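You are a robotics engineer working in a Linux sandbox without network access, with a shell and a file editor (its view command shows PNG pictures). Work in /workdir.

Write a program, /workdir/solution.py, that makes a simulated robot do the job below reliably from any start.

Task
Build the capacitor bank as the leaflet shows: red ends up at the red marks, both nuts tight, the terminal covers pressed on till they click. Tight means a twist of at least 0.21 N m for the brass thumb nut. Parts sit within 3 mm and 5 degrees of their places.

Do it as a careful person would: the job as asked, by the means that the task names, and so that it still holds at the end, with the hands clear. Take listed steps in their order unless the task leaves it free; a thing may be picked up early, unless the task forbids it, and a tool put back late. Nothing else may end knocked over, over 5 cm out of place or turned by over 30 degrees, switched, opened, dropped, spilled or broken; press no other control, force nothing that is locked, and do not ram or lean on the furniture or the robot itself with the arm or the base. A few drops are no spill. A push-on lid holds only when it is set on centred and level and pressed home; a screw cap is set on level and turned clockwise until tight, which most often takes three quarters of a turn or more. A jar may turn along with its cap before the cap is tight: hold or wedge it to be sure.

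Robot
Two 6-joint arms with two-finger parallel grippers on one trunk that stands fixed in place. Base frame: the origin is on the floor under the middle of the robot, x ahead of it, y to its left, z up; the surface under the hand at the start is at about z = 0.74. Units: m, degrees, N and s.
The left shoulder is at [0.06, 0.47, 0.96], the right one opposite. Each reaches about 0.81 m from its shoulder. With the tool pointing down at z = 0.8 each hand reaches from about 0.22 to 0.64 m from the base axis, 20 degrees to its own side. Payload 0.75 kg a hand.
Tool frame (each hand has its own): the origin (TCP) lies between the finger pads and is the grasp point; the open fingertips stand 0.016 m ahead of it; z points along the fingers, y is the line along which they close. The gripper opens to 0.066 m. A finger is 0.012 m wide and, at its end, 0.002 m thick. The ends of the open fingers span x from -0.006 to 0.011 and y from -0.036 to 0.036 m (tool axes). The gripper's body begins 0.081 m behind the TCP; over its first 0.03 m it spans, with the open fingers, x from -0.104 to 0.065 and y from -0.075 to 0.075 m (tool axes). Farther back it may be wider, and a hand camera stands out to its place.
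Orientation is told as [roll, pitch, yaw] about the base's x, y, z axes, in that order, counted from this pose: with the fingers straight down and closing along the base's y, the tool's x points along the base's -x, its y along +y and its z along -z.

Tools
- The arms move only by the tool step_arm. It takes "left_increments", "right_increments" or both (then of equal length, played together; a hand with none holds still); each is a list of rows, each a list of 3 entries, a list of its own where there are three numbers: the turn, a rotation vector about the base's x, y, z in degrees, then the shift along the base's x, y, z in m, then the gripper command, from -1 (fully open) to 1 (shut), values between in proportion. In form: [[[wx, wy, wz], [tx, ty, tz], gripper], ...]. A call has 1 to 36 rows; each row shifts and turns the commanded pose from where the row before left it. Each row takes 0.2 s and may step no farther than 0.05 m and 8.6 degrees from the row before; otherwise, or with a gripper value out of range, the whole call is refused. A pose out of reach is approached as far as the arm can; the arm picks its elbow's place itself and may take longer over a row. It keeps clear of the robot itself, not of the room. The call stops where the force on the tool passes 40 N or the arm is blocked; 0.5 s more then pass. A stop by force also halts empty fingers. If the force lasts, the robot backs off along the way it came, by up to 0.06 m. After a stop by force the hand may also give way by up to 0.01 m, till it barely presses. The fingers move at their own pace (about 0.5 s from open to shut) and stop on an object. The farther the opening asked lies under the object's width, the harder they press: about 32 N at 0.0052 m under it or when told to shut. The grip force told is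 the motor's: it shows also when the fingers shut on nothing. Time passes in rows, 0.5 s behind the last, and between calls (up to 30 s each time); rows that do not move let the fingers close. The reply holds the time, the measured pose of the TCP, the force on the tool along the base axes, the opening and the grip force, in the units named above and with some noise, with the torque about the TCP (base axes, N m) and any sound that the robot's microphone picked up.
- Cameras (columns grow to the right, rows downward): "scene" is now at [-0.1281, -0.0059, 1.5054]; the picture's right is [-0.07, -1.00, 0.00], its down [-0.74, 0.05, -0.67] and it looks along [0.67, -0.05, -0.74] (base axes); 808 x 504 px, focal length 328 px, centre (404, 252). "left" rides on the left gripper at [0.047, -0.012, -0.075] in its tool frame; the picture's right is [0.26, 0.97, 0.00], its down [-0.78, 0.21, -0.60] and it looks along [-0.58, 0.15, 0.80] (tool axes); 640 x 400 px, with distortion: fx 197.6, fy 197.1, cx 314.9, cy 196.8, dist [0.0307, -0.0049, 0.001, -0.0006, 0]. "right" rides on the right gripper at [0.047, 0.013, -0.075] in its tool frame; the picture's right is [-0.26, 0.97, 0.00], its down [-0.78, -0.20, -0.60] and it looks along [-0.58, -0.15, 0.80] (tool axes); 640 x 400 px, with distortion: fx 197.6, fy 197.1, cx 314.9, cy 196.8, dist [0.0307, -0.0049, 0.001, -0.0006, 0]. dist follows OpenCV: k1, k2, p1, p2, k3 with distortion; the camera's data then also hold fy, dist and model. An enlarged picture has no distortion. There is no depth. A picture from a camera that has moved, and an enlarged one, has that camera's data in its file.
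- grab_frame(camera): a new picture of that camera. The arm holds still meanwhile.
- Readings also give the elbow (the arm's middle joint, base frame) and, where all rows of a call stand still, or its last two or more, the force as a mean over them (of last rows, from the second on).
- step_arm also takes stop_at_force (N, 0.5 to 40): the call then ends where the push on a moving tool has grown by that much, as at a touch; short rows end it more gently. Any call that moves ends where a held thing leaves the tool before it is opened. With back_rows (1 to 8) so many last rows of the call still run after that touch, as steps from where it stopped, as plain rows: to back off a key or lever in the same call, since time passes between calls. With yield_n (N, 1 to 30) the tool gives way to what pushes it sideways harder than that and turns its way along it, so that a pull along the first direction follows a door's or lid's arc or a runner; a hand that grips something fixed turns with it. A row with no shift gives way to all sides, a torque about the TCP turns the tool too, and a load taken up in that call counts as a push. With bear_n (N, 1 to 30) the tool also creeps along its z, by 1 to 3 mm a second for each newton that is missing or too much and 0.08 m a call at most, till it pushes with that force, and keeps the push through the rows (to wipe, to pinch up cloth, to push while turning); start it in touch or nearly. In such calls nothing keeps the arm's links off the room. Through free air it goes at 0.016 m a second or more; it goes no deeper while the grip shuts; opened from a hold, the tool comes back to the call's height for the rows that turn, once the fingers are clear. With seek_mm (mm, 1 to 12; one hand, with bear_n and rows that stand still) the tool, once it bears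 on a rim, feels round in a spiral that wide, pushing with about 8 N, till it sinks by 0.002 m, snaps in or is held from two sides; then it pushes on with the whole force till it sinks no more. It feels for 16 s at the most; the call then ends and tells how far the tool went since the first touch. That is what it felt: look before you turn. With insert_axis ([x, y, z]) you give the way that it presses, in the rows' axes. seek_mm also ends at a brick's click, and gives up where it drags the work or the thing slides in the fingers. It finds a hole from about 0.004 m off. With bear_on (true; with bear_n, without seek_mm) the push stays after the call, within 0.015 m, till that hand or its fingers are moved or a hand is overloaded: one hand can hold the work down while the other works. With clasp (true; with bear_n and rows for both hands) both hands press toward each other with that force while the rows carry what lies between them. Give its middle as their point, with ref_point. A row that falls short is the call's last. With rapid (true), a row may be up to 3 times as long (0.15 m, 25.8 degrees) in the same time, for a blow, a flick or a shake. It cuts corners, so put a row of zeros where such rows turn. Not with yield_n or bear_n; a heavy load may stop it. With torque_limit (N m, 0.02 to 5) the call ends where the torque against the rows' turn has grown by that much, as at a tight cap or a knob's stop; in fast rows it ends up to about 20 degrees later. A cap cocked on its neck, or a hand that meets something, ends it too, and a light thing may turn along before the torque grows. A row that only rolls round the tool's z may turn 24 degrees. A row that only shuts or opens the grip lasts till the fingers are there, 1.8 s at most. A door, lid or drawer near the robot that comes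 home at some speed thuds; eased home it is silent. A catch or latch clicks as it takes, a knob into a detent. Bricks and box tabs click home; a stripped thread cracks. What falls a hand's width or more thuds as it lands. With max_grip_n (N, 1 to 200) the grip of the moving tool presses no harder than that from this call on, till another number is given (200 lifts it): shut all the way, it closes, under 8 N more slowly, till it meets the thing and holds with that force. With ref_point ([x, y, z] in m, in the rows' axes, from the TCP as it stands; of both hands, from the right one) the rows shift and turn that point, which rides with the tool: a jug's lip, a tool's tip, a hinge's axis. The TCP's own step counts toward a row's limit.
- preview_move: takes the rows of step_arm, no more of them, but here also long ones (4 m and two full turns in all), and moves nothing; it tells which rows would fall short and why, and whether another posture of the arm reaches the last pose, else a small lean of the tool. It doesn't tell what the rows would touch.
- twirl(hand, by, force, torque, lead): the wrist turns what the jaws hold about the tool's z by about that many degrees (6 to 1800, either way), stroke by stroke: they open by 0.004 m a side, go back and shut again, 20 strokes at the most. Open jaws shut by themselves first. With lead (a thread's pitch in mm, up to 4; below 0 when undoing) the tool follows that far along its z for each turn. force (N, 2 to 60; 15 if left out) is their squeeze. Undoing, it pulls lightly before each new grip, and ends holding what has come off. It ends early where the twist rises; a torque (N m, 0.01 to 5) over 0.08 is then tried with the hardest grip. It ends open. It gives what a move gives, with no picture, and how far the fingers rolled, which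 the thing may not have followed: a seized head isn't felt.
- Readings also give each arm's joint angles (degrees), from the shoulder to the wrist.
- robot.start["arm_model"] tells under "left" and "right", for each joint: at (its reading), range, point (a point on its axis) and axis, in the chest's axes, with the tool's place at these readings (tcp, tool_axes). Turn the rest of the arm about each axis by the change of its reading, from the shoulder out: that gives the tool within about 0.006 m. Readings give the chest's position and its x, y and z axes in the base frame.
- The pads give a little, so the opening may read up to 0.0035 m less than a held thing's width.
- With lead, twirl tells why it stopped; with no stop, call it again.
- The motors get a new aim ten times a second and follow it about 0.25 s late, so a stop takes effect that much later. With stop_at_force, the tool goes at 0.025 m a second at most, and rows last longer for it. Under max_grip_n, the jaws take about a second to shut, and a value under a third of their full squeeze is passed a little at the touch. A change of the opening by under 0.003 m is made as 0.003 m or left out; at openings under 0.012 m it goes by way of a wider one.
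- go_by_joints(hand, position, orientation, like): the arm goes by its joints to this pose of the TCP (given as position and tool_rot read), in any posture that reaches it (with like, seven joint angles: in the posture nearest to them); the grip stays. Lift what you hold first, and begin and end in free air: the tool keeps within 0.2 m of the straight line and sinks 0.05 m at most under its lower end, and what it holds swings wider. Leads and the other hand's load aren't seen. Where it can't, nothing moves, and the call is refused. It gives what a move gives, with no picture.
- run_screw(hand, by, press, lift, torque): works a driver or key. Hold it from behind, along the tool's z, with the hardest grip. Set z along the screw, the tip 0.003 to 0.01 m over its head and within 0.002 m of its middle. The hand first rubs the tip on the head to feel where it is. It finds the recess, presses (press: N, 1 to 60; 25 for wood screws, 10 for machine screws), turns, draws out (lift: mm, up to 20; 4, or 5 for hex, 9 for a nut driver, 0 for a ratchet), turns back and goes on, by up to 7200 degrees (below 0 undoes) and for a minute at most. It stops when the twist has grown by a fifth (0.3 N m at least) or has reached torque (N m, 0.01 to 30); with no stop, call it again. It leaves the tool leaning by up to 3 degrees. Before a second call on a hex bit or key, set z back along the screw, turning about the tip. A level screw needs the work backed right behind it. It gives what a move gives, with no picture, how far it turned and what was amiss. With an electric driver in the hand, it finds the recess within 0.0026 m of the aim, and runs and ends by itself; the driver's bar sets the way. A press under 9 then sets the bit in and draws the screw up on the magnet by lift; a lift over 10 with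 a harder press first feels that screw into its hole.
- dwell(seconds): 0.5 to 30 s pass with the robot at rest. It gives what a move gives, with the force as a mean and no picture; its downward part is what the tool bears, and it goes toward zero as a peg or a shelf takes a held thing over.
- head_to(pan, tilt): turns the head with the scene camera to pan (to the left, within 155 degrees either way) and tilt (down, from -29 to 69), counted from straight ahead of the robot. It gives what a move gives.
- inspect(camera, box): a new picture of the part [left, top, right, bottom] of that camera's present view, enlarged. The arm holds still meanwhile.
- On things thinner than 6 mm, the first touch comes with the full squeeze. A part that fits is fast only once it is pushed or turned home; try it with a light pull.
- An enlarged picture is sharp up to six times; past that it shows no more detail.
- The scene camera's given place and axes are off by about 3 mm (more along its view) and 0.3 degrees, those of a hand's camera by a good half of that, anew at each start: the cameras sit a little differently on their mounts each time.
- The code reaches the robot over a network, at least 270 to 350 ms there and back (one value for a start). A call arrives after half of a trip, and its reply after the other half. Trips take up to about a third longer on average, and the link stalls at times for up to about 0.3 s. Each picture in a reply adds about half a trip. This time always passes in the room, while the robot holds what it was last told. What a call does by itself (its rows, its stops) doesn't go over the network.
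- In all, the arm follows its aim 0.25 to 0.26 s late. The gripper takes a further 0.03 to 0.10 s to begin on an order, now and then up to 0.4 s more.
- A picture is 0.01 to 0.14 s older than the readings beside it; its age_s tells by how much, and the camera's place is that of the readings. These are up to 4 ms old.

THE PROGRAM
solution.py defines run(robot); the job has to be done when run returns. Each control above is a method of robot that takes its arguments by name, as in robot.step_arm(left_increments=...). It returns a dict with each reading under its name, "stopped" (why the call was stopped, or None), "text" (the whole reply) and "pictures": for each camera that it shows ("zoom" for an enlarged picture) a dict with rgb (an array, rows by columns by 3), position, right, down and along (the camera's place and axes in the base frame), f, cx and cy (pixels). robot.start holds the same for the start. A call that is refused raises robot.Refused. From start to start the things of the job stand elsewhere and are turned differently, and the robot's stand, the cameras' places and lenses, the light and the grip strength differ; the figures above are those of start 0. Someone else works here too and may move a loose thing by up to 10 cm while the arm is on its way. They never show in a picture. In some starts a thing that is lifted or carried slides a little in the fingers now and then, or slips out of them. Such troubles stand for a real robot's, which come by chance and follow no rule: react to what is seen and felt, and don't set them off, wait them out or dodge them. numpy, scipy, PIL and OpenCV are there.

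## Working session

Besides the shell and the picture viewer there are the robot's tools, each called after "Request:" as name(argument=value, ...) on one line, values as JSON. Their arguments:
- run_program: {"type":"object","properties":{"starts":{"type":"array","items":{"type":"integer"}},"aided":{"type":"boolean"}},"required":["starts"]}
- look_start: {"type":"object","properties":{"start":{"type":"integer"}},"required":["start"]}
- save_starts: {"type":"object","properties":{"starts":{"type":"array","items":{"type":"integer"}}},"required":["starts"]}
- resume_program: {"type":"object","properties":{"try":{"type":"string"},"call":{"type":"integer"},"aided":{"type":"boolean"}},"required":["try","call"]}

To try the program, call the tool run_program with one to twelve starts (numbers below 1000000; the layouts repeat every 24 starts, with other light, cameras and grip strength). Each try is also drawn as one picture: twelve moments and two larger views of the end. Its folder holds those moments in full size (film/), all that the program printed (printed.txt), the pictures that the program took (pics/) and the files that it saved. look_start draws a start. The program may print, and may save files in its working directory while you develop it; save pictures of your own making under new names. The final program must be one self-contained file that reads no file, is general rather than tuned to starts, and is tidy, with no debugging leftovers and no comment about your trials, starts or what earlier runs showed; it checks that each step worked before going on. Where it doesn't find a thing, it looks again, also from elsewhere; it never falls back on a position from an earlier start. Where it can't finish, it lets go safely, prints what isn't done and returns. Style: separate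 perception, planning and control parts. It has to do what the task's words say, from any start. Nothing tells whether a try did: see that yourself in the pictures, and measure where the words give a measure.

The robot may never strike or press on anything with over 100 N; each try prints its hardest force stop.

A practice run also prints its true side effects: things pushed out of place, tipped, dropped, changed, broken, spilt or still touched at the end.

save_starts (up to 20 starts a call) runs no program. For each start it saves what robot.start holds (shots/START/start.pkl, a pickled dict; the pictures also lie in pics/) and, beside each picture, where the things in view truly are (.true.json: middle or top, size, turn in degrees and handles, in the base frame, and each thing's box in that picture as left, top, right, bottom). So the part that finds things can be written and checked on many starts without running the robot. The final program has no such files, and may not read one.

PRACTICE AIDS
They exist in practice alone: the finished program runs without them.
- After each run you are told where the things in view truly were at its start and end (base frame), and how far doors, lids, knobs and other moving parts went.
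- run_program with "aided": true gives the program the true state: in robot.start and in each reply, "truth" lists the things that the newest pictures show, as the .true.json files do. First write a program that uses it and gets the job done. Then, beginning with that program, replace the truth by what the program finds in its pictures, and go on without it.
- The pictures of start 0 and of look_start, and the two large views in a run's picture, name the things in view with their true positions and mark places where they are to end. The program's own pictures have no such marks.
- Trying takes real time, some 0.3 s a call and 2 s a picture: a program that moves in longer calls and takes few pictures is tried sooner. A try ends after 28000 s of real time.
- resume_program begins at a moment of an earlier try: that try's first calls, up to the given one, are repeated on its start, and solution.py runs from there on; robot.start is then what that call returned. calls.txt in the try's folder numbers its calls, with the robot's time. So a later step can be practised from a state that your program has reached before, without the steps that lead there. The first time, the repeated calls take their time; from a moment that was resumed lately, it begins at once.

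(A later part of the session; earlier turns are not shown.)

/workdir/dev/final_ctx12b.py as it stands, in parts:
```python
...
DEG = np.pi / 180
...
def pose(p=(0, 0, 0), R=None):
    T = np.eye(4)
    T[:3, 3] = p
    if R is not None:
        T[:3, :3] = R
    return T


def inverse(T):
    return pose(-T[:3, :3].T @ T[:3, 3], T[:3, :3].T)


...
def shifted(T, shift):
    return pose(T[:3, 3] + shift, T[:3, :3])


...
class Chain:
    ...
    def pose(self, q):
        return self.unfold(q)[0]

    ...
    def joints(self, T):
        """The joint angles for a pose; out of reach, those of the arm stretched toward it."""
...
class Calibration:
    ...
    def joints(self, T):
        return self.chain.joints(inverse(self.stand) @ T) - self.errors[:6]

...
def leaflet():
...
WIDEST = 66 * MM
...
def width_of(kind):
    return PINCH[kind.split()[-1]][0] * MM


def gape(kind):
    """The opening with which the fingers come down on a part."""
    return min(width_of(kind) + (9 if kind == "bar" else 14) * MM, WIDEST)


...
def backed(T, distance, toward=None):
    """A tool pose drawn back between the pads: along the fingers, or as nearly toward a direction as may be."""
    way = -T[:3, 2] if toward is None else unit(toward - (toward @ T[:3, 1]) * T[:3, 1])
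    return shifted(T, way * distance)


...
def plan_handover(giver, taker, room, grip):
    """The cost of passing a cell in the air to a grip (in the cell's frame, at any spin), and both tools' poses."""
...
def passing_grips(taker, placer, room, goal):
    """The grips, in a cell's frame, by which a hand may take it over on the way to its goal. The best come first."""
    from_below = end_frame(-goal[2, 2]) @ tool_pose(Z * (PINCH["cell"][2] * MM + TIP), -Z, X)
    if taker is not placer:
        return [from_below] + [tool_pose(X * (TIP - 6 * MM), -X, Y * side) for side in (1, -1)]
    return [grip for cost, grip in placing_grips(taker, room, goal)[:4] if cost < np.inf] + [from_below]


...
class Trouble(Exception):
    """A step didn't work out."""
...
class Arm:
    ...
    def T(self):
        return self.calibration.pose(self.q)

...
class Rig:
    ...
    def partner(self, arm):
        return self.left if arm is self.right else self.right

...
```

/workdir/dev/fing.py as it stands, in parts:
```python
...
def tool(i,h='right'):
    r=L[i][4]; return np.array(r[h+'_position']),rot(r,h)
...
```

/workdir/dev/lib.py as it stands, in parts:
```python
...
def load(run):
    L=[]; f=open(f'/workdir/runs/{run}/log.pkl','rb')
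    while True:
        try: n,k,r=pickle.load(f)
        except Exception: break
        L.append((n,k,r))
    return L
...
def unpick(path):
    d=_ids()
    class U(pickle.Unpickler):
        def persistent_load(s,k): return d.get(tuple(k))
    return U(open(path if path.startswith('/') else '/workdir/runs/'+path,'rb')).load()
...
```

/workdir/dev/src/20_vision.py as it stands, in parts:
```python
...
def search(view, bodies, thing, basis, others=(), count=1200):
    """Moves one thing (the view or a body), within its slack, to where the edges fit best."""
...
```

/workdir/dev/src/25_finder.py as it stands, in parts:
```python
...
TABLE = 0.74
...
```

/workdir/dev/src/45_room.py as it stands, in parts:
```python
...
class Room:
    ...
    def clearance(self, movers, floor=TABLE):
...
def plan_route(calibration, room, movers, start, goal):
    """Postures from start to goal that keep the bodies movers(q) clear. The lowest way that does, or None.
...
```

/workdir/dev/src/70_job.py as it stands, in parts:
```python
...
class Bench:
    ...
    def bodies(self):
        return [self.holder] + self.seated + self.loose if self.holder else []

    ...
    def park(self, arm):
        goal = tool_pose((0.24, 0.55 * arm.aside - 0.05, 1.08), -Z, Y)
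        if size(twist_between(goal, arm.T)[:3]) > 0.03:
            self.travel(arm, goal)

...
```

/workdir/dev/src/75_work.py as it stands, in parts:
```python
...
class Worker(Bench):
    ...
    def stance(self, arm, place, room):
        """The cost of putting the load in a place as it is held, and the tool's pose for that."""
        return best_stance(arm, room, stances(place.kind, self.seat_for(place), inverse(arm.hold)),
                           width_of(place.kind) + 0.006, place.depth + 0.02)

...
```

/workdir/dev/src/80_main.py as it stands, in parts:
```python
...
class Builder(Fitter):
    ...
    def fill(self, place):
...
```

```bash
cd /workdir/dev; ls ../runs/046_start76/state*; cat > an21.py <<'E'
from lib import *
L=load('046_start76')
for i,(n,k,r) in enumerate(L[:24]):
    rows=k.get('left_increments') or k.get('right_increments')
    print(i,n,[x for x in k if 'incr' in x],len(rows) if rows else '',r.get('t'),r.get('left_position'),r.get('left_tool_rot'),r.get('heard'),r.get('stopped'))
    if rows and len(rows)>12:
        P=np.cumsum([x[1] for x in rows],0); W=np.cumsum([x[0] for x in rows],0)
        if i>8:
            for p,w in zip(P,W): print('    ',((p-P[-1])*1e3).round(1),(w-W[-1]).round(1))
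E
python3 an21.py
```

```text
../runs/046_start76/state_250.pkl
../runs/046_start76/state_251.pkl
../runs/046_start76/state_266.pkl
../runs/046_start76/state_334.pkl
../runs/046_start76/state_354.pkl
../runs/046_start76/state_371.pkl
../runs/046_start76/state_498.pkl
../runs/046_start76/state_593.pkl
0 start []  420.1 [0.2338, 0.5046, 1.0825] [2.4, 1.8, -2.5] None None
1 dwell []  421.5 [0.2337, 0.5046, 1.0826] [2.4, 1.8, -2.5] None None
2 go_by_joints []  422.6 [0.2337, 0.5047, 1.0826] [2.4, 1.8, -2.5] None None
3 go_by_joints []  423.6 [0.2337, 0.5047, 1.0827] [2.4, 1.8, -2.5] None None
4 inspect []  None None None None None
5 step_arm ['left_increments'] 17 430.3 [0.4863, 0.2764, 0.8718] [2.4, -12.3, -41.0] None None
6 grab_frame []  None None None None None
7 inspect []  None None None None None
8 step_arm ['left_increments'] 5 433.4 [0.4842, 0.2762, 0.8365] [2.3, -12.5, -41.6] None None
9 inspect []  None None None None None
10 step_arm ['left_increments'] 2 435.4 [0.4846, 0.276, 0.8252] [2.2, -12.2, -41.5] None None
11 step_arm ['left_increments'] 2 436.7 [0.4845, 0.2755, 0.8201] [2.0, -12.1, -41.5] None None
12 step_arm ['left_increments'] 1 437.8 [0.485, 0.2753, 0.8176] [2.0, -12.1, -41.6] None None
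13 step_arm ['left_increments'] 3 439.4 [0.4852, 0.2754, 0.8175] [1.9, -12.2, -41.5] None None
14 step_arm ['left_increments'] 8 441.9 [0.4846, 0.2772, 0.8494] [1.8, -11.7, -41.2] None None
15 inspect []  None None None None None
16 step_arm ['left_increments'] 21 450.2 [0.4219, -0.0039, 0.8609] [2.2, -12.9, -64.2] None None
     [ 66.7 281.7  35. ] [ 0.1 -1.  23.9]
     [ 63.6 281.4  16.5] [ 1.   1.1 23.7]
     [ 63.6 255.1  29.1] [ 0.9  1.  21.3]
     [ 61.2 229.1  42. ] [ 0.9  0.9 18.9]
     [ 56.6 203.4  55.1] [ 0.8  0.8 16.6]
     [ 49.9 178.3  68.3] [ 0.8  0.7 14.3]
     [ 41.1 153.9  81.7] [ 0.8  0.6 12.1]
     [ 30.3 130.4  95.1] [0.7 0.5 9.8]
     [ 17.5 107.8 108.6] [0.7 0.4 7.6]
     [  3.   86.4 122.1] [0.6 0.3 5.4]
     [-13.3  66.3 135.6] [0.5 0.2 3.3]
     [-31.2  47.5 149. ] [0.5 0.1 1.2]
     [-24.2  37.3 125.4] [0.4 0.1 0.9]
     [-17.9  27.9 101.3] [0.3 0.  0.7]
     [-12.3  19.5  76.6] [0.2 0.  0.5]
     [-7.4 12.1 51.4] [0.2 0.  0.4]
     [-3.3  5.6 25.9] [0.1 0.  0.2]
     [-1.4  2.4 11.7] [0.  0.  0.1]
     [-0.4  0.8  3.9] [0. 0. 0.]
     [0. 0. 0.] [0. 0. 0.]
     [0. 0. 0.] [0. 0. 0.]
17 grab_frame []  None None None None None
18 inspect []  None None None None None
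19 inspect []  None None None None None
20 step_arm ['left_increments'] 17 456.6 [0.4232, -0.0022, 0.9399] [2.5, -12.9, -63.7] None None
     [ -0.3  -2.6 -99.4] [ 1.7  1.3 -1.1]
     [  0.3  -3.2 -89.6] [ 1.3  1.  -1. ]
     [  0.9  -3.7 -79.7] [ 0.8  0.7 -0.8]
     [  1.3  -4.  -69.8] [ 0.4  0.4 -0.7]
     [  1.7  -4.1 -60. ] [ 0.   0.  -0.6]
     [  1.6  -3.7 -53.3] [ 0.   0.  -0.5]
     [  1.4  -3.3 -46.6] [ 0.   0.  -0.5]
     [  1.2  -2.7 -40. ] [ 0.   0.  -0.4]
     [  1.1  -2.4 -33.3] [ 0.   0.  -0.3]
     [  0.9  -1.9 -26.6] [ 0.   0.  -0.3]
     [  0.6  -1.4 -20. ] [ 0.   0.  -0.2]
     [  0.5  -1.  -13.3] [ 0.   0.  -0.1]
     [ 0.3 -0.5 -6.7] [ 0.   0.  -0.1]
     [ 0.2 -0.2 -3. ] [ 0.  0. -0.]
     [ 0.1 -0.1 -1. ] [ 0.  0. -0.]
     [0. 0. 0.] [0. 0. 0.]
     [0. 0. 0.] [0. 0. 0.]
21 step_arm ['right_increments'] 3 458.3 [0.4235, -0.0023, 0.941] [2.5, -13.0, -63.7] None None
22 step_arm ['right_increments'] 7 460.6 [0.4237, -0.0023, 0.9425] [2.5, -13.1, -63.7] None None
23 step_arm ['right_increments'] 5 462.5 [0.4239, -0.0026, 0.9433] [2.6, -13.2, -63.7] None None
```

```bash
cd /workdir/dev; cat dry.py mock.py | cut -c1-200; cat src/15_parts.py; cat build.sh
```

```text
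exec(open('/workdir/dev/lib.py').read())
# dry plan of the whole job on a surveyed state
def dry(path,dy=0,dx=0):
    n,B=unpick(path); B.vacated=[]; B.places=leaflet(); B.rig.left.aside=1; B.rig.right.aside=-1
    for b in B.bodies+B.walls[1:]: b.T=shifted(b.T,(dx,dy,0))
    out=[]
    def pick(arm,part,tool):
        B.loose.remove(part); arm.load=part; arm.hold=inverse(tool)@part.T; out.append(f'{arm.side[0]}^{arm.calibration.joints(tool)[2]/DEG:.0f}')
    def put(arm,place,mf=None):
        c,tool=B.stance(arm,place,B.room())
        if tool is None: raise Trouble('no stance')
        part=arm.load; part.T=part.seat=tool@arm.hold; arm.load=None; B.seated.append(part); place.part=part
        out.append(f'{arm.side[0]}{"_" if place.depth else "~"}{arm.calibration.joints(tool)[2]/DEG:.0f}/{angle(tool[:3,2],-Z)/DEG:.0f}({c:.0f})')
    def pass_on(giver,placer,goal):
        taker,cell,room=B.rig.partner(giver),giver.load,B.room()
        plans=(plan_handover(giver,taker,room,grip)[1] for grip in passing_grips(taker,placer,room,goal))
        give,take=next(filter(None,plans),(None,None))
        if give is None: raise Trouble('no pass')
        taker.load,giver.load=cell,None; taker.hold=inverse(take)@give@giver.hold; out.append('>')
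        if len(out)>200: raise Trouble('loop')
        return taker
    B.pick,B.put,B.pass_on=pick,put,pass_on; B.click_on=lambda p:0
    for p in B.places:
        t=time.time(); out.append('| '+p.name.replace('bottom link','bl').replace('terminal','t'))
        try: B.fill(p)
        except Trouble as e: out.append(f'TROUBLE {e}'); break
        if time.time()-t>8: out.append(f'{time.time()-t:.0f}s')
    print(path,dx,dy,' '.join(out),flush=True)
    print('   floor',[round(strain(a,tool_pose(carry(B.holder.T,(0,0.104*np.sign(a.chain.shoulder[1]),TIP)),-Z,X*np.sign(a.chain.shoulder[1]))),1) for a in B.rig.arms.values()])
def first(run):
    import re
    n=re.search(r'\[(\d+)\] ===== bottom link 1',open(f'/workdir/runs/{run}/notes.txt').read())[1]
    return f'{run}/state_{n}.pkl'
if __name__=='__main__':
    for a in sys.argv[1:]:
        r,*d=a.split(','); dry(first(r),*map(float,d))
import pickle, sys, os, runpy, numpy as np
from scipy.spatial.transform import Rotation as Rot
class Mock:
    class Refused(Exception): pass
    def __init__(s,st):
        s.start=pickle.load(open(f'/workdir/shots/{st}/start.pkl','rb')); s.r={k:v for k,v in s.start.items() if k!='pictures'}; s.r['stopped']=None
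    def step_arm(s,**k):
        for h in('left','right'):
            rows=k.get(h+'_increments')
            if rows is None: continue
            assert 1<=len(rows)<=36
            for w,t,g in rows:
                assert np.linalg.norm(w)<=8.6 and np.linalg.norm(t)<=0.05 and -1<=g<=1,(w,t,g)
                s.r[h+'_position']=list(np.array(s.r[h+'_position'])+t)
                s.r[h+'_tool_rot']=list((Rot.from_rotvec(w,degrees=True)*Rot.from_euler('xyz',s.r[h+'_tool_rot'],degrees=True)).as_euler('xyz',degrees=True))
                s.r[h+'_grip_width']=0.033-0.033*g
        return dict(s.r,text='')
    def dwell(s,**k): return dict(s.r,text='')
    twirl=head_to=dwell
    def T(s,r,h):
        T=np.eye(4); T[:3,3]=r[h+'_position']; T[:3,:3]=Rot.from_euler('xyz',r[h+'_tool_rot'],degrees=True).as_matrix()@np.diag([-1.,1,-1]); return T
    def pic(s,c):
        p=dict(s.start['pictures'][c])
        if c=='scene': return dict(WIDE)
        M=s.T(s.r,c)@np.linalg.inv(s.T(s.start,c)); p['position']=M[:3,:3]@p['position']+M[:3,3]
        for k in('right','down','along'): p[k]=M[:3,:3]@p[k]
        return p
    def grab_frame(s,camera): return dict(pictures={camera:s.pic(camera)},text='',stopped=None)
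    def inspect(s,camera,box):
        p=s.pic(camera); h,w=p['rgb'].shape[:2]; l,t,r,b=box; assert 0<=l<r<=w and 0<=t<b<=h,box
        k=w/(r-l); src,o,z=(MOS,ORG,4) if camera=='scene' else (p['rgb'],(0,0),1)
        rgb=cv2.warpAffine(src,np.array([[k/z,0,(o[0]-l)*k],[0,k/z,(o[1]-t)*k]]),(w,h))
        p.update(rgb=rgb,f=p['f']*k,cx=(p['cx']-l)*k,cy=(p['cy']-t)*k); p.pop('dist',0); p.pop('fy',0)
        return dict(pictures={'zoom':p},text='',stopped=None)
import cv2
ST=int(sys.argv[1]) if len(sys.argv)>1 else 1
G={}; exec(open('/workdir/dev/lib.py').read(),G); L=G['load'](f'009_start{ST}'); WIDE=[G['pic'](r) for n,k,r in L if n=='grab_frame'][0]
tiles={tuple(k['box']):G['pic'](r) for n,k,r in L[:14] if n=='inspect'}; MOS=G['stitch'](WIDE,tiles)['rgb'].clip(0,255).astype(np.uint8); ORG=np.array(list(tiles))[:,:2].min(0)
os.makedirs('/tmp/mock',exist_ok=True); os.chdir('/tmp/mock')
runpy.run_path('/workdir/solution.py')['run'](Mock(ST))
# The holder's frame: origin on its floor, y along the row of cells toward the red end, z up.
SLOTS = [130 - 52 * k for k in range(6)]
POSTS = (184, -184)
POST_TOP = 118


def holder_shape():
    shape = Shape().add_plate(37.2, 204.3, 5, -14, 0, DARK, step=8, crease=NONE, foot=NONE)
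    for side in (-1, 1):
        for y in POSTS:
            shape.add_paint(rectangle(25 * side, y, 8.2, 16.2), 0, RED if y > 0 else PALE)
        for y in SLOTS[0::2]:
            long, short = rectangle(33 * side, y, 1.4, 8.2, step=2), rectangle(33 * side, y, 4.5, 1.4, step=1.5)
            shape.add_paint(long[np.abs(long[:, 1] - y) > 2.5], 0, RED)
            shape.add_paint(short[np.abs(short[:, 0] - 33 * side) > 2.5], 0, RED)
        for y in SLOTS[1::2]:
            shape.add_paint(rectangle(33 * side, y, 1.4, 8.2, step=2), 0, PALE)
        shape.solids += [box((21 * side, 28 * side), (y - 11, y + 11), (0, 15)) for y in SLOTS]
    for y in POSTS:
        shape.add_lathe([(9, 0, DARK), (9, 64, DARK), (4, 64, STEEL), (4, POST_TOP - 1.5, STEEL),
                         (3, POST_TOP, STEEL), (0, POST_TOP, NONE)], y)
    return shape


def cell_shape():
    """Origin in the middle, z toward the red end."""
    return Shape().add_lathe([
        (0, -44.5, STEEL), (4.8, -44.5, STEEL), (6, -43.3, STEEL), (6, -40, STEEL), (13, -40, STEEL), (13, -38, STEEL),
        (21, -38, STEEL), (23, -36, STEEL), (23, -26, BLUE), (23, 26, RED), (23, 36, RED), (21, 38, RED),
        (13, 38, STEEL), (13, 40, STEEL), (6, 40, STEEL), (6, 43.3, STEEL), (4.8, 44.5, STEEL), (0, 44.5, NONE)])


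def terminal_shape(tint):
    return Shape().add_lathe([(0, 0, BRASS), (14, 0, BRASS), (14, 4.5, BRASS), (13.5, 5, BRASS), (9, 5, tint),
                              (9, 15.5, tint), (7.4, 17.5, tint), (4, 17.5, BRASS), (4, 31.5, BRASS),
                              (3, 33, BRASS), (0, 33, NONE)], step=2)


def knurl_shape():
    """The nut as it shows from close by, with its 24 teeth."""
    shape, around = Shape(), np.arange(49) * np.pi / 24
    corners = np.where(np.arange(49) % 2, 13.3, 14)[:, None] * np.c_[np.cos(around), np.sin(around)]
    runs = np.diff(corners, axis=0)
    teeth = np.c_[corners[:-1] + runs / 2, unit(runs[:, ::-1] * (1, -1)), np.linalg.norm(runs, axis=1)]
    bore, hub = circle(0, 0, 4.3, 2, hole=True), circle(0, 0, 8, 2)
    for outline, z, up, tint in ((teeth, 13, 1, BRASS), (teeth, 4, -1, BRASS), (hub, 0, -1, BRASS),
                                 (bore, 13, 1, PLAIN), (bore, 0, -1, PLAIN)):
        shape.add_edge(outline, z, ((0, up), (-1, 0), tint), ((1, 0), (0, -up), tint), PLAIN)
    shape.solids = [Drum(0, 0, 13.3, 4, 13), Drum(0, 0, 8, 0, 4)]
    return shape


def cover_shape(tint):
    profile = [(0, 0, tint), (10, 0, tint), (10, 17, tint), (8.75, 20.8, tint), (0, 20.8, NONE)]
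    shape = Shape().add_lathe(profile, step=2)
    shape.add_edge(circle(0, 0, 4, 2, hole=True), 0, ((0, -1), (-1, 0), PLAIN), ((1, 0), (0, 1), NONE), PLAIN)
    return shape


def finger_shape(side):
    """One finger in the tool's frame, with the hand shut."""
    shape = Shape()
    blade = [(6, 0, 18), (-6, 0, 18), (6, 2.5, 18), (-6, 2.5, 18), (18, 7, -36), (22, 19.5, -38), (-33, 10, -54),
             (-33, 26, -54), (20, 8, -59), (20, 26, -59)]
    knuckle = [(x, y, z) for x, z in [(18, -36), (24, -42), (26, -51), (23, -57), (0, -57)] for y in (8, 26)]
    root = itertools.product((-23, 21), (8, 26), (-57, -90))
    shape.solids = [Hull(np.array(list(corners)) * (1, side, 1), margin=1.0) for corners in (blade, knuckle, root)]
    return shape


def blocks(*solids):
    """A shape without edges: it only hides things and stands in the way."""
    shape = Shape()
    shape.solids = list(solids)
    return shape


POST_HOLES = [(0, y, 4.7) for y in POSTS]
SHAPES = {
    "holder": holder_shape(),
    "cell": cell_shape(),
    "link": Shape().add_plate(11.9, 39, 3, -2.5, 2.5, STEEL, [(0, 26, 6.8), (0, -26, 6.8)], crease=STEEL, foot=NONE),
    "spacer": Shape().add_plate(29, 198, 4, -3, 3, PALE, [(0, y, 23.7) for y in SLOTS] + POST_HOLES, 5, foot=NONE),
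    "bar": Shape().add_plate(17, 198, 4, -5, 5, GREEN, [(0, 130, 10.5), (0, -130, 10.5)] + POST_HOLES, 5),
    "red terminal": terminal_shape(RED),
    "white terminal": terminal_shape(STEEL),
    "nut": Shape().add_lathe([(0, 0, NONE), (8, 0, NONE), (8, 4, NONE), (13.6, 4, BRASS), (13.6, 13, BRASS),
                              (4.3, 13, STEEL), (0, 13, NONE)], step=2),
    "red cover": cover_shape(RED),
    "black cover": cover_shape(DARK),
}
KNURL = knurl_shape()
FINGERS = {side: finger_shape(side) for side in (-1, 1)}
HAND = blocks(box((-104, 65), (-75, 75), (-111, -81)), box((-60, 45), (-40, 40), (-230, -111)),
              box((38, 65), (-25, 25), (-81, -64)))
LIMB = blocks(box((-32, 32), (-32, 32), (-25, 325)))
# The robot's own deck in the base frame, and the leaflet on its stand as it lies from the holder.
DECK = blocks(box((-400, 185), (-700, 700), (700, 835)))
LEAFLET = blocks(Hull([(x, y, z) for x, z in [(211, -14), (355, 256), (355, -14)] for y in (-212, 212)]))
#!/bin/bash
# build.sh EXPERIMENT.py : development build;  build.sh : final build
cd /workdir/dev
python3 - "$@" <<'P'
import sys,glob
s='\n\n'.join(open(f).read().rstrip()+'\n' for f in sorted(glob.glob('src/*.py')))
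if len(sys.argv)>1:
    s+='\n\n'+open('hook.py').read()+'\n'+'\n'.join(open(f).read() for f in sys.argv[1:])
else:
    s=''.join(l for l in s.splitlines(True) if '#DEV' not in l)
compile(s,'solution.py','exec')
open('/workdir/solution.py','w').write(s)
P
```

```bash
cd /workdir/dev; cat src/50_grips.py; cat src/40_arm.py
```

```text
# ======================================================================================
# Planning: the leaflet's steps, and how to hold each part
# ======================================================================================

class Place:
    """Where a part belongs in the holder's frame, how deep it sinks in its guides, and what it is slipped over."""

    def __init__(self, name, kind, y, z, depth, over=(), rest=0, R=np.eye(3)):
        self.name, self.kind, self.T, self.depth = name, kind, pose((0, y * MM, z * MM), R), depth * MM
        self.rest = rest * MM   # how far above its place the part stops, till it is screwed or pressed down
        self.leeway = 0.0 if depth else 3 * MM   # a place without guides need not be met exactly
        self.over, self.part = over, None
        self.twists = []   # of a nut: the most that the wrist felt in each stroke, once the nut was down


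def leaflet():
    cells = [Place(f"cell {k + 1}", "cell", y, 45, 8, R=end_frame((-1) ** k)[:3, :3]) for k, y in enumerate(SLOTS)]
    red, white = (Place(kind, kind, SLOTS[k], 85, 4.5, [cells[k]])
                  for kind, k in (("red terminal", 0), ("white terminal", 5)))
    return [*(Place(f"bottom link {k + 1}", "link", SLOTS[2 * k] - 26, 2.5, 4.5) for k in range(3)),
            *cells,
            Place("spacer", "spacer", 0, 67, 54),
            *(Place(f"top link {k // 2 + 1}", "link", SLOTS[k] - 26, 87.5, 4.5, cells[k:k + 2]) for k in (1, 3)),
            red, white,
            Place("clamp bar", "bar", 0, 95, 28),
            *(Place(f"nut {k + 1}", "nut", y, 100, 18, rest=8) for k, y in enumerate(POSTS[::-1])),
            Place("red cover", "red cover", SLOTS[0], 102.5, 16, [red]),
            Place("black cover", "black cover", SLOTS[5], 102.5, 16, [white])]


def shelves(kind):
    """The spots on the half-built bank where a small part can be set down, for the other hand to take it."""
    if kind.endswith("terminal"):
        return [Place(f"{kind} on a link", kind, y, 90, 0) for y in (-52, 52)]
    if kind == "nut" or kind.endswith("cover"):
        return [Place(f"{kind} on the bar", kind, y, 100, 0) for y in (-80, -40, 0, 40, 80)]
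    return []


TIP = 16.3 * MM   # from the tool's origin to the fingertips
WIDEST = 66 * MM
FINGERS_DOWN = np.diag([-1.0, 1, -1])   # the tool's axes from which the robot counts roll, pitch and yaw
# By a kind's last word, in millimetres: the width gripped, the height of the pinch, the lowest height of a fingertip.
PINCH = {"link": (23.8, 0, -1.8), "spacer": (58, 0, -7), "bar": (34, 0, -10), "terminal": (18, 11, 7.2),
         "nut": (27.1, 8.4, 2.5), "cover": (20, 11, 6), "cell": (46, 26, 12)}


def width_of(kind):
    return PINCH[kind.split()[-1]][0] * MM


def gape(kind):
    """The opening with which the fingers come down on a part."""
    return min(width_of(kind) + (9 if kind == "bar" else 14) * MM, WIDEST)


def tool_pose(p, forward, closing):
    forward = unit(forward)
    closing = unit(closing - np.dot(closing, forward) * forward)
    return pose(p, np.array([np.cross(closing, forward), closing, forward]).T)


def spins(kind):
    """The turns about its own axis that leave a part as it is."""
    return [pose(R=about(2, a * DEG)) for a in range(0, 360, 180 if kind in PLATES else 15)]


def guides(part):
    """The points of a part that meet its guides first."""
    low, high = part.shape.bounds
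    ends = {"link": 0.03, "spacer": 0.184, "bar": 0.184}.get(part.kind, 0)
    return carry(part.T, [(0, y, (low if part.axis[2] > 0 else high)[2]) for y in {-ends, ends}])


def grips_from_above(kind, underside=-1.0):
    """Tool poses in an upright part's frame, each with a cost. The fingertips stay above a height in that frame.

    A round part's axis crosses the pads well behind their tips, or it would be squeezed out. The hand may lean
    along the pads, lean across them on the bar, and take a plate a little off its middle.
    """
    width, height, lowest = np.array(PINCH[kind.split()[-1]]) * MM
    height, lowest = height + 7 * MM * (kind not in PLATES + ("cell",)), max(lowest, underside + 0.7 * MM)
    leans = np.arange(-35, 36, 5) * DEG
    tilts = np.array([-20, -15, -10, 0, 10, 15, 20] if kind == "bar" else [0]) * DEG
    offsets = np.array([-40, -26, -13, 0, 13, 26, 40] if kind in LONG else [-7, 0, 7] if kind == "link" else [0]) * MM
    for lean, tilt, offset in itertools.product(leans, tilts, offsets):
        T = pose((0, offset, height), about(1, tilt) @ about(0, lean)) @ tool_pose((0, 0, 0), -Z, X)
        corner = abs(T[2, 0]) * 6 * MM + abs(T[2, 1]) * width / 2
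        reach = (height - lowest - corner) / -T[2, 2] if kind != "cell" else height - lowest
        cost = (lean / (22 * DEG)) ** 2 + (tilt / (15 * DEG)) ** 2 + (offset / (20 * MM)) ** 2
        yield cost, T @ pose(Z * (reach - TIP))


def end_frame(end):
    """A cell's frame turned so that its z points to an end (1 red, -1 white)."""
    return pose(R=np.eye(3) if end > 0 else UPSIDE_DOWN)


def grips_on_lying(cell, end):
    """Tool poses on a lying cell that leave one end free for the other hand, each with a cost."""
    way = end * cell.axis
    across = unit(np.cross(way, Z))
    for lean, tilt, side in itertools.product(np.arange(0, 51, 10) * DEG, np.arange(-36, 37, 6) * DEG, (1, -1)):
        R = turn(way * tilt) @ turn(across * lean)
        T = tool_pose(cell.p - 10 * MM * way, R @ -Z, R @ across * side)
        yield ((lean - 10 * DEG) / (35 * DEG)) ** 2 + (tilt / (16 * DEG)) ** 2, T @ pose(Z * (5.5 * MM - TIP))


def has_fallen(part):
    """Whether a terminal, a nut or a cover doesn't stand on its base."""
    return part.kind not in PLATES + ("cell",) and part.axis[2] < 0.9


def grips_on_fallen(part):
    """Tool poses that pinch a fallen part across its axis. The nearer to a grip from its top, the less they cost."""
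    _, height, lowest = np.array(PINCH[part.kind.split()[-1]]) * MM
    across, corners = np.cross(part.axis, Z), np.array([(-6 * MM, 0, TIP), (6 * MM, 0, TIP)])
    closings = unit([across, -across]) if size(across) > 0.5 else [spin[:3, 0] for spin in spins(part.kind)]
    for closing, lean in itertools.product(closings, np.arange(-48, 49, 4) * DEG):
        T = tool_pose(carry(part.T, Z * height), turn(closing * lean) @ -Z, closing) @ pose(Z * (6 * MM - TIP))
        T = shifted(T, part.axis * max(lowest - carry(inverse(part.T) @ T, corners)[:, 2].min(), 0))
        T = shifted(T, Z * max(TABLE + MM - carry(T, corners)[:, 2].min(), 0))
        yield angle(T[:3, 2], -part.axis) / (2 * DEG), T


def grips_from_afar(part):
    """Flat grips by the very fingertips, on the top of a standing part or on an end of a lying one."""
    low, high = (bound[2] for bound in part.shape.bounds)
    across = np.cross(part.axis, Z)
    if size(across) > 0.5:
        heights, closings = (0.6 * low, 0.6 * high), unit([across, -across])
    else:
        heights, closings = [high - 5 * MM if part.axis[2] > 0 else low + 5 * MM], [T[:3, 0] for T in spins(part.kind)]
    for height, closing, lean in itertools.product(heights, closings, np.arange(-60, 61, 5) * DEG):
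        yield tool_pose(carry(part.T, Z * height), turn(closing * lean) @ -Z, closing) @ pose(Z * (5 * MM - TIP))


def backed(T, distance, toward=None):
    """A tool pose drawn back between the pads: along the fingers, or as nearly toward a direction as may be."""
    way = -T[:3, 2] if toward is None else unit(toward - (toward @ T[:3, 1]) * T[:3, 1])
    return shifted(T, way * distance)


def strain(arm, T):
    """How awkward a pose is for an arm: infinite out of reach."""
    q = arm.calibration.joints(T)
    if arm.chain.ease(q) < 0:
        return np.inf
    q = q / DEG
    stretch = (max(64 - q[2], 0) / 20) ** 2 + (max(52 - q[2], 0) / 5) ** 2 + (max(q[1] - 62, 0) / 3) ** 2
    return stretch + (max(35 - q[4], q[4] - 108, 0) / 15) ** 2 + (q[3] / 120) ** 2 + (q[5] / 150) ** 4


def crowding(arm, room, T, opening, floor=TABLE + 0.015, spare=0.0):
    """How close to other things a hand comes at a pose: infinite if it has no room to spare."""
    hand, *fingers, forearm, _ = arm_bodies(arm.calibration, arm.calibration.joints(T), opening)
    gaps = room.clearance([hand, forearm], floor) - spare, room.clearance(fingers, 0) - spare
    if gaps[0] < 0.001 or gaps[1] < -0.0015:
        return np.inf
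    return (max(0.016 - gaps[0], 0) / 0.008) ** 2 + (max(0.005 - gaps[1], 0) / 0.004) ** 2


def cheapest(options, surcharge):
    """Of (cost, option) pairs, that with the least cost + surcharge(option). The cost is infinite if none will do."""
    best = np.inf, None
    for cost, option in sorted(options, key=lambda pair: pair[0]):
        if cost >= best[0]:
            break
        total = cost + surcharge(option)
        if total < best[0]:
            best = total, option
    return best


def best_stance(arm, room, options, opening, rise):
    """Of (cost, tool pose) pairs, the best to come down on from rise above."""
    options = [(cost + (strain(arm, T) + strain(arm, shifted(T, Z * rise))) / 2, T) for cost, T in options]
    gaps = 0.004, rise / 2
    return cheapest(options, lambda T: max(crowding(arm, room, backed(T, gap, Z), opening) for gap in gaps))


def stances(kind, T, grip):
    """The tool poses that hold a part at pose T with one grip."""
    return [(0, T @ spin @ grip) for spin in spins(kind)]


def upright(T):
    """The same body's frame with its z upward."""
    return T @ end_frame(T[2, 2])


def plan_carry(arm, room, part, goal, rise):
    """The cost of taking an upright part to a goal with one hand, and the tool's pose to pick it up."""
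    width, picks = width_of(part.kind), {}

    def both_ends(option):
        number, grip = option
        cost, picks[number] = best_stance(arm, room, stances(part.kind, upright(part.T), grip), gape(part.kind), 0.045)
        if goal is None or cost == np.inf:
            return cost
        return cost + 1.5 * best_stance(arm, room, stances(part.kind, goal, grip), width + 0.006, rise)[0]

    grips = grips_from_above(part.kind, TABLE - part.p[2])
    cost, option = cheapest([(cost, (k, grip)) for k, (cost, grip) in enumerate(grips)], both_ends)
    return cost, picks[option[0]] if option else None


def plan_cell(placer, helper, room, cell, goal):
    """The cost of bringing a cell to the hand that puts it in at a goal, the hand to pick it up, and its pose."""
    top = np.sign(goal[2, 2])
    if abs(cell.axis[2]) > 0.7:
        ways = ((helper, None, 0), (placer, None, 40)) if cell.axis[2] * top < 0 else \
            ((placer, upright(goal), 3), (helper, upright(goal), 3), (helper, None, 60))
        options = [(extra, arm, plan_carry(arm, room, cell, target, 0.03)) for arm, target, extra in ways]
    else:
        options = [(extra, arm, best_stance(arm, room, grips_on_lying(cell, end * top), gape("cell"), 0.045))
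                   for arm, end, extra in ((helper, 1, 5), (helper, -1, 17), (placer, -1, 15), (placer, 1, 30))]
    return min(((cost + extra, arm, tool) for extra, arm, (cost, tool) in options), key=lambda option: option[0])


def placing_grips(arm, room, goal):
    """The grips, in a cell's frame, by which a hand can put it in at a goal, each with a cost. The best come first."""
    costs = [(cost + 1.5 * best_stance(arm, room, stances("cell", upright(goal), grip), 0.052, 0.03)[0],
              end_frame(goal[2, 2]) @ grip) for cost, grip in grips_from_above("cell")]
    return sorted(costs, key=lambda pair: pair[0])


def plan_handover(giver, taker, room, grip):
    """The cost of passing a cell in the air to a grip (in the cell's frame, at any spin), and both tools' poses."""
    grips = {giver: inverse(giver.hold), taker: grip}
    axial = max(grips, key=lambda arm: abs(grips[arm][2, 2]) + 0.1 * (arm.side == "right"))
    to_end = end_frame(-grips[axial][2, 2])
    around, gaps = spins("cell")[::2], []
    for spin in around:
        pairs = [(backed(grips[giver], a), backed(spin @ grip, b)) for a, b in ((0, 0), (0.03, 0), (0, 0.03))]
        gaps.append(min(Room(hand_bodies(give, WIDEST), []).clearance(hand_bodies(take, WIDEST), -1)
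                        for give, take in pairs))
    tight = np.where(np.array(gaps) > 0.006, (np.maximum(0.025 - np.array(gaps), 0) / 0.008) ** 2, np.inf)
    options, count = [], len(around)
    if tight.min() == np.inf:
        return np.inf, None
    for x, y, z, heading, rise in itertools.product((0.31, 0.37), (-0.08, -0.02, 0.04), (0.85, 0.88, 0.92, 0.97),
                                                    (90, 125), (0, 25, 50)):
        frame = pose((x, y, z), about(2, axial.aside * heading * DEG) @ about(1, (90 - rise) * DEG)) @ to_end
        gives, takes = ([frame @ spin @ held for spin in around] for held in grips.values())
        costs = np.add.outer([strain(giver, T) for T in gives], [strain(taker, T) for T in takes]) \
            + tight[(np.arange(count) - np.arange(count)[:, None]) % count] + (z - 0.85) / 0.04
        options += [(costs.flat[k], (gives[k // count], takes[k % count])) for k in np.argsort(costs, None)[:10]]

    def surcharge(poses):
        cost = sum(strain(arm, backed(T, 0.06)) / 2 for arm, T in zip(grips, poses))
        if room.clearance([Body(giver.load.shape, poses[0] @ giver.hold)]) < 0.015:
            return np.inf
        for gap, (arm, T) in itertools.product((0, 0.07, 0.035, 0.018, 0.052), zip(grips, poses)):
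            if cost < np.inf:
                cost += crowding(arm, room, backed(T, gap), WIDEST, TABLE + 0.03, 0.008) / 2
        return cost

    return cheapest(options, surcharge)


def passing_grips(taker, placer, room, goal):
    """The grips, in a cell's frame, by which a hand may take it over on the way to its goal. The best come first."""
    from_below = end_frame(-goal[2, 2]) @ tool_pose(Z * (PINCH["cell"][2] * MM + TIP), -Z, X)
    if taker is not placer:
        return [from_below] + [tool_pose(X * (TIP - 6 * MM), -X, Y * side) for side in (1, -1)]
    return [grip for cost, grip in placing_grips(taker, room, goal)[:4] if cost < np.inf] + [from_below]


def turning_stance(arm, seat):
    """The tool's pose to turn the nut of a seat, as upright as a bent elbow allows, and how far it may roll."""
    knurl, skew = PINCH["nut"][1] * MM, 8 * DEG   # the pads give enough to hold a nut so much askew
    out = unit((seat[:3, 3] - arm.chain.shoulder) * (1, 1, 0))
    for lean in np.arange(0, 45, 0.5) * DEG:
        tips = (4.2 + 12 * np.sin(min(lean, skew)) + 5 * np.sin(max(lean - skew, 0))) * MM
        T = tool_pose(seat[:3, 3] + Z * knurl, np.sin(lean) * out - np.cos(lean) * Z, np.cross(Z, out)) \
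            @ pose(Z * (knurl - tips - TIP))
        if arm.calibration.joints(T)[2] > arm.chain.BENT + (35 if lean <= skew else 40) * DEG:
            break
    return T, 155 * DEG if lean <= skew else max(np.arcsin(np.sin(skew) / np.sin(lean)), 25 * DEG)


def laying_cost(kind, T):
    """The cost of letting a part go on the table in a pose: little if it then stands, more if it lies on its side."""
    tilt = angle((upright(T) if kind in PLATES else T)[:3, 2], Z)
    rests = [angle(rest[:3, 2], Z) for rest in rest_poses(kind, True) + rest_poses(kind) * (kind != "cell")]
    return min(rest / (3 * DEG) + ((tilt - rest) / ((4 if rest else 6) * DEG)) ** 2 for rest in rests)


def plan_laying(arm, room, vacated):
    """The tool's pose to lay its load where a part lay before: as a like one lay there, or else on the bare table."""
    part, leaning, options = arm.load, [], []
    for pitch in () if part.kind in LONG else np.arange(-48, 49, 4) * DEG:
        T = pose(R=about(1, pitch) @ FINGERS_DOWN)
        lowest = carry(T @ arm.hold, part.shape.probes)[:, 2].min()
        leaning.append((laying_cost(part.kind, T @ arm.hold), shifted(T, Z * (TABLE - lowest))))
    for spot in vacated:
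        if spot.kind == part.kind and not has_fallen(spot):
            ends = [np.eye(4)] + [pose(R=UPSIDE_DOWN)] * (part.kind in PLATES + ("cell",))
            options += [option for end in ends for option in stances(part.kind, spot.T @ end, inverse(arm.hold))]
        if carry(spot.T, spot.shape.probes)[:, 2].min() < TABLE + 3 * MM:
            for (cost, T), yaw in itertools.product(leaning, np.arange(0, 360, 20) * DEG):
                T = pose(spot.p * (1, 1, 0), about(2, yaw)) @ T
                lengthwise = abs((T @ arm.hold)[:3, 2] @ unit((spot.p - arm.chain.shoulder) * (1, 1, 0)))
                options += [(5 + cost + 4 * lengthwise, T)] * (cost < 80)

    def surcharge(T):
        free = room.clearance([Body(part.shape, T @ arm.hold)], 0) > 0.008
        return best_stance(arm, room, [(0, T)], width_of(part.kind) + 0.008, 0.04)[0] if free else np.inf

    return cheapest([(cost + strain(arm, T), T) for cost, T in options], surcharge)[1]


def plan_drawing(arm, room, part):
    """A grip by which to pinch a part at arm's length, and a nearer pose for that part. None if there is none."""
    def cramped(T):
        return strain(arm, T) + crowding(arm, room, T, gape(part.kind), TABLE + 4 * MM)

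    def blocked(twist):
        poses = [nudged(part.T, share * twist) for share in (0.3, 0.6, 1)]
        free = room.clearance([Body(part.shape, T) for T in poses], 0) > 0.006
        return max(cramped(T @ grip) for T in poses) if free else np.inf

    _, tool = cheapest([(strain(arm, T), T) for T in grips_from_afar(part)], cramped)
    if tool is None:
        return None, None
    grip, back = inverse(part.T) @ tool, unit((arm.chain.shoulder - part.p) * (1, 1, 0))
    twists = [(2 * short + (inward + abs(spin)) / 30,
               np.r_[turn(Z * arm.aside * inward * DEG) @ back * (0.1 - 0.035 * short), Z * spin * DEG])
              for short, inward, spin in itertools.product((0, 1), (0, 25, 50), (0, -15, 15, -30, 30))]
    _, twist = cheapest(twists, blocked)
    return (None, None) if twist is None else (grip, nudged(part.T, twist))


def next_aim(landings, doubt=0.9 * MM, catch=1.0 * MM):
    """Where to aim beside a guide's believed place, given the offsets at which a part has caught on its rim."""
    spots = level_grid(3 * MM, 0.25 * MM)

    def slips_in(offset):
        return 0.9 * np.exp(-0.5 * (np.linalg.norm(spots - offset, axis=1) / catch) ** 3)

    belief = 1 / (1 + (np.linalg.norm(spots, axis=1) / doubt) ** 2 / 4) ** 3
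    for landing in landings:
        belief *= 1 - slips_in(landing)
    return max(spots, key=lambda spot: belief @ slips_in(spot))
# ======================================================================================
# Planning: the arm's kinematics and how it truly stands
# ======================================================================================

def about(axis, a):
    c, s = np.cos(a), np.sin(a)
    i, j = (axis + 1) % 3, (axis + 2) % 3
    R = np.eye(3)
    R[i, i], R[i, j], R[j, i], R[j, j] = c, -s, s, c
    return R


class Chain:
    """The six joints of an arm: waist, shoulder, elbow, forearm roll, wrist pitch, wrist roll."""

    UPPER, BENT, FORE, HAND = np.hypot(0.0596, 0.3), np.arctan2(0.0596, 0.3), 0.3, 0.1998
    TOOL = about(1, np.pi / 2)
    LOW = np.array([-150, -95, 2, -168, 3, -168]) * DEG
    HIGH = np.array([150, 70, 170, 168, 124, 168]) * DEG

    def __init__(self, shoulder):
        self.shoulder = np.array(shoulder, float)

    def unfold(self, q):
        """The tool's pose, the elbow, the wrist and the joints' axes."""
        waist = about(2, q[0])
        elbow = self.shoulder + self.UPPER * (waist @ about(1, q[1] + self.BENT))[:, 2]
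        forearm = waist @ about(1, q[1] + q[2] - np.pi / 2)
        wrist = elbow + self.FORE * forearm[:, 0]
        pitched = forearm @ about(0, q[3]) @ about(1, q[4])
        T = pose(wrist + self.HAND * pitched[:, 0], pitched @ about(0, q[5]) @ self.TOOL)
        return T, elbow, wrist, np.array([Z, waist[:, 1], waist[:, 1], forearm[:, 0], pitched[:, 1], pitched[:, 0]])

    def pose(self, q):
        return self.unfold(q)[0]

    def rates(self, q):
        """The tool's twist for a unit turn of each joint, as columns."""
        T, elbow, wrist, axes = self.unfold(q)
        pivots = np.array([self.shoulder, self.shoulder, elbow, wrist, wrist, wrist])
        return np.vstack([np.cross(axes, T[:3, 3] - pivots).T, axes.T])

    def joints(self, T):
        """The joint angles for a pose; out of reach, those of the arm stretched toward it."""
        way = T[:3, 3] - self.HAND * T[:3, 2] - self.shoulder
        bend = np.arccos(np.clip((way @ way - self.UPPER ** 2 - self.FORE ** 2) / (2 * self.UPPER * self.FORE), -1, 1))
        tilt = np.arctan2(size(way[:2]), way[2]) \
            - np.arctan2(self.FORE * np.sin(bend), self.UPPER + self.FORE * np.cos(bend))
        waist = np.arctan2(way[1], way[0])
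        M = (about(2, waist) @ about(1, tilt + bend - np.pi / 2)).T @ T[:3, :3] @ self.TOOL.T
        return np.array([waist, tilt - self.BENT, bend + self.BENT, np.arctan2(M[1, 0], -M[2, 0]),
                         np.arccos(np.clip(M[0, 0], -1, 1)), np.arctan2(M[0, 1], M[0, 2])])

    def ease(self, q):
        """How far the joints are from their ends, from a straight elbow and from a straight wrist."""
        return min((q - self.LOW).min(), (self.HIGH - q).min(), q[2] - self.BENT - 12 * DEG, q[4] - 14 * DEG)


class Calibration:
    """What the pictures have taught about an arm: the errors of its joints, its camera's mount and its stand."""

    SPREAD = np.r_[np.array([1.0, 0.6, 0.7, 2.5, 1.8, 2.2]) * DEG, [1.7 * MM] * 3, [0.2 * DEG] * 3,
                   np.array([9, 7, 5]) * MM, [0.4 * DEG] * 3]
    DRIFT = np.r_[[0] * 3, [0.06 * DEG] * 3, [0] * 6, [0.4 * MM] * 3, [0] * 3]   # in 0.1 m of travel

    def __init__(self, chain, mount):
        self.chain, self.given_mount = chain, mount
        self.errors, self.doubt = np.zeros(18), np.diag(self.SPREAD ** 2)

    @property
    def stand(self):
        return shifted(turned(np.eye(4), turn(self.errors[15:]), self.chain.shoulder), self.errors[12:15])

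    @property
    def mount(self):
        return pose(self.errors[6:9], turn(self.errors[9:12])) @ self.given_mount

    def pose(self, q):
        """Where the tool truly is at these joint readings."""
        return self.stand @ self.chain.pose(q + self.errors[:6])

    def joints(self, T):
        return self.chain.joints(inverse(self.stand) @ T) - self.errors[:6]

    def rates(self, q):
        T, stand = self.pose(q), np.eye(6)
        stand[:3, 3:] = np.cross(np.eye(3), T[:3, 3] - self.chain.shoulder).T
        return np.hstack([self.chain.rates(q + self.errors[:6]), np.kron(np.eye(2), T[:3, :3]), stand])

    def slack(self, q):
        rates = self.rates(q)
        return np.linalg.cholesky(rates @ self.doubt @ rates.T + covariance(slack(0.4, 0.15)))

    def travel(self, distance):
        self.doubt += np.diag(self.DRIFT ** 2) * min(distance / 0.1, 1.5)

    def learn(self, q, camera, doubt):
        """Takes in a sighting: the camera's true pose at these readings, and the covariance of the tool's twist."""
        before = self.errors.copy()
        for _ in range(3):
            rates = self.rates(q)
            gain = self.doubt @ rates.T @ np.linalg.inv(rates @ self.doubt @ rates.T + doubt)
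            miss = twist_between(self.pose(q), camera @ inverse(self.mount))
            self.errors = before + gain @ (miss + rates @ (self.errors - before))
        self.doubt = self.doubt - gain @ rates @ self.doubt

    def learn_height(self, q, miss):
        """Takes in a touch: the tool stands higher by miss than was thought."""
        rate = self.rates(q)[2] - np.r_[[0] * 6, self.pose(q)[2, :3], [0] * 9]
        gain = self.doubt @ rate / (rate @ self.doubt @ rate + (0.25 * MM) ** 2)
        self.errors, self.doubt = self.errors + gain * miss, self.doubt - np.outer(gain, rate @ self.doubt)
```

```bash
cd /workdir/dev; ls -d ../runs/04[0-5]* ../runs/039* ../runs/038* | tr '\n' ' '; nproc; cat > dry2.py <<'E'
exec(open('/workdir/dev/lib.py').read())
import re
# kinematic dry run: plans all routes of the job and measures their least clearance
def first(run):
    n=re.search(r'\[(\d+)\] ===== bottom link 1',open(f'/workdir/runs/{run}/notes.txt').read())[1]
    return f'{run}/state_{n}.pkl'
def least(cal,room,movers,way):
    out=[]
    for a,b in zip(way,way[1:]):
        for s in np.linspace(0,1,int(np.abs(b-a).max()/0.012)+2):
            q=a+s*(b-a); out.append(room.clearance(movers(q),TABLE+0.015))
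    return out
def dry(run):
    n,B=unpick(first(run)); B.vacated=[]; B.missed=None; B.places=leaflet(); B.rig.left.aside=1; B.rig.right.aside=-1
    rec=[]; name=['']
    def setq(arm,T):
        arm.q=arm.calibration.joints(T)
        if arm.load: arm.load.T=arm.T@arm.hold
    def travel(arm,goal,opening=None):
        widest=max(arm.opening,opening or 0); movers=lambda q: arm.bodies(q,widest)[:-1]; room=B.room(arm); qg=arm.calibration.joints(goal)
        t=time.time(); route=plan_route(arm.calibration,room,movers,arm.q,qg); t=time.time()-t
        if route is None: rec.append((name[0],arm.side,None))
        else:
            c=least(arm.calibration,room,movers,[arm.q]+route)
            rec.append((name[0],arm.side,dict(load=arm.load and arm.load.kind,c0=c[0],c1=c[-1],low=min(c),n=len(route),bend=min(q[2] for q in route)/DEG,bend1=qg[2]/DEG,t=t,
                 top=max(arm.calibration.pose(q)[2,3] for q in route))))
        if opening: arm.opening=opening
        setq(arm,goal)
    B.travel=travel
    def pick(arm,part,tool):
        B.park(B.rig.partner(arm)); travel(arm,backed(tool,0.055 if part.kind=='cell' else 0.045,Z),gape(part.kind))
        B.loose.remove(part); arm.load=part; arm.hold=inverse(tool)@part.T; arm.opening=width_of(part.kind); setq(arm,shifted(tool,Z*0.035))
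    def put(arm,place,mf=None):
        B.park(B.rig.partner(arm)); c,tool=B.stance(arm,place,B.room(arm))
        if tool is None: raise Trouble('no stance')
        travel(arm,shifted(tool,Z*(place.depth+0.025)))
        part=arm.load; part.T=part.seat=tool@arm.hold; arm.load=None; B.seated.append(part); place.part=part
        arm.opening+=0.007; setq(arm,backed(tool,0.048 if part.kind=='cell' else 0.035,Z))
    def pass_on(giver,placer,goal):
        taker,cell,room=B.rig.partner(giver),giver.load,B.room()
        plans=(plan_handover(giver,taker,room,grip)[1] for grip in passing_grips(taker,placer,room,goal))
        give,take=next(filter(None,plans),(None,None))
        if give is None: raise Trouble('no pass')
        B.park(taker); travel(giver,give); travel(taker,backed(take,0.07),WIDEST)
        taker.load,giver.load=cell,None; taker.hold=inverse(take)@give@giver.hold; taker.opening=0.046; giver.opening=WIDEST
        setq(taker,take); setq(giver,backed(give,0.06))
        return taker
    B.pick,B.put,B.pass_on=pick,put,pass_on; B.click_on=lambda p:0; B.check_standing=lambda *p:0
    for p in B.places:
        name[0]=p.name
        try: B.fill(p)
        except Trouble as e: rec.append((p.name,'TROUBLE',str(e))); break
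    return rec
if __name__=='__main__':
    tag,run=sys.argv[1:3]; pickle.dump(dry(run),open(f'/tmp/dry_{tag}_{run}.pkl','wb'))
E
cat > dry2s.py <<'E'
import pickle,glob,sys,numpy as np
tag=sys.argv[1]; allr=[]
for f in sorted(glob.glob(f'/tmp/dry_{tag}_*.pkl')):
    for name,side,r in pickle.load(open(f,'rb')):
        if not isinstance(r,dict): print(f[-15:-4],name,side,r); continue
        allr.append(r)
        if r['low']<min(r['c0'],r['c1'],0.012)-0.0015 or r['bend']<min(r['bend1'],55)-3:
            print(f[-15:-4],name,side,r['load'],'start %.1f goal %.1f low %.1f n %d bend %.0f/%.0f'%(r['c0']*1e3,r['c1']*1e3,r['low']*1e3,r['n'],r['bend'],r['bend1']))
print(len(allr),'routes; time',sum(r['t'] for r in allr)/len(allr),max(r['t'] for r in allr),'mean n',np.mean([r['n'] for r in allr]),'top',np.mean([r['top'] for r in allr]))
E
cp -r src src_ctx13a; time (ls -d ../runs/042_* ../runs/045_* | xargs -n1 basename | OMP_NUM_THREADS=1 xargs -P 8 -n1 python3 dry2.py a); python3 dry2s.py a
```

```text
../runs/038_start8 ../runs/039_start8 ../runs/040_start28 ../runs/040_start32 ../runs/040_start36 ../runs/040_start38 ../runs/040_start39 ../runs/040_start40 ../runs/040_start44 ../runs/040_start47 ../runs/041_start40 ../runs/042_start41 ../runs/042_start42 ../runs/042_start43 ../runs/042_start46 ../runs/042_start49 ../runs/042_start50 ../runs/042_start51 ../runs/042_start53 ../runs/043_start41 ../runs/044_start69 ../runs/044_start72 ../runs/044_start76 ../runs/044_start78 ../runs/044_start79 ../runs/044_start81 ../runs/044_start82 ../runs/044_start83 ../runs/044_start85 ../runs/044_start87 ../runs/044_start89 ../runs/044_start92 ../runs/045_start76 2
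Still running in the background as job /tmp/bash_jobs.1000/04e43af1aa20 (pid 17343).
```

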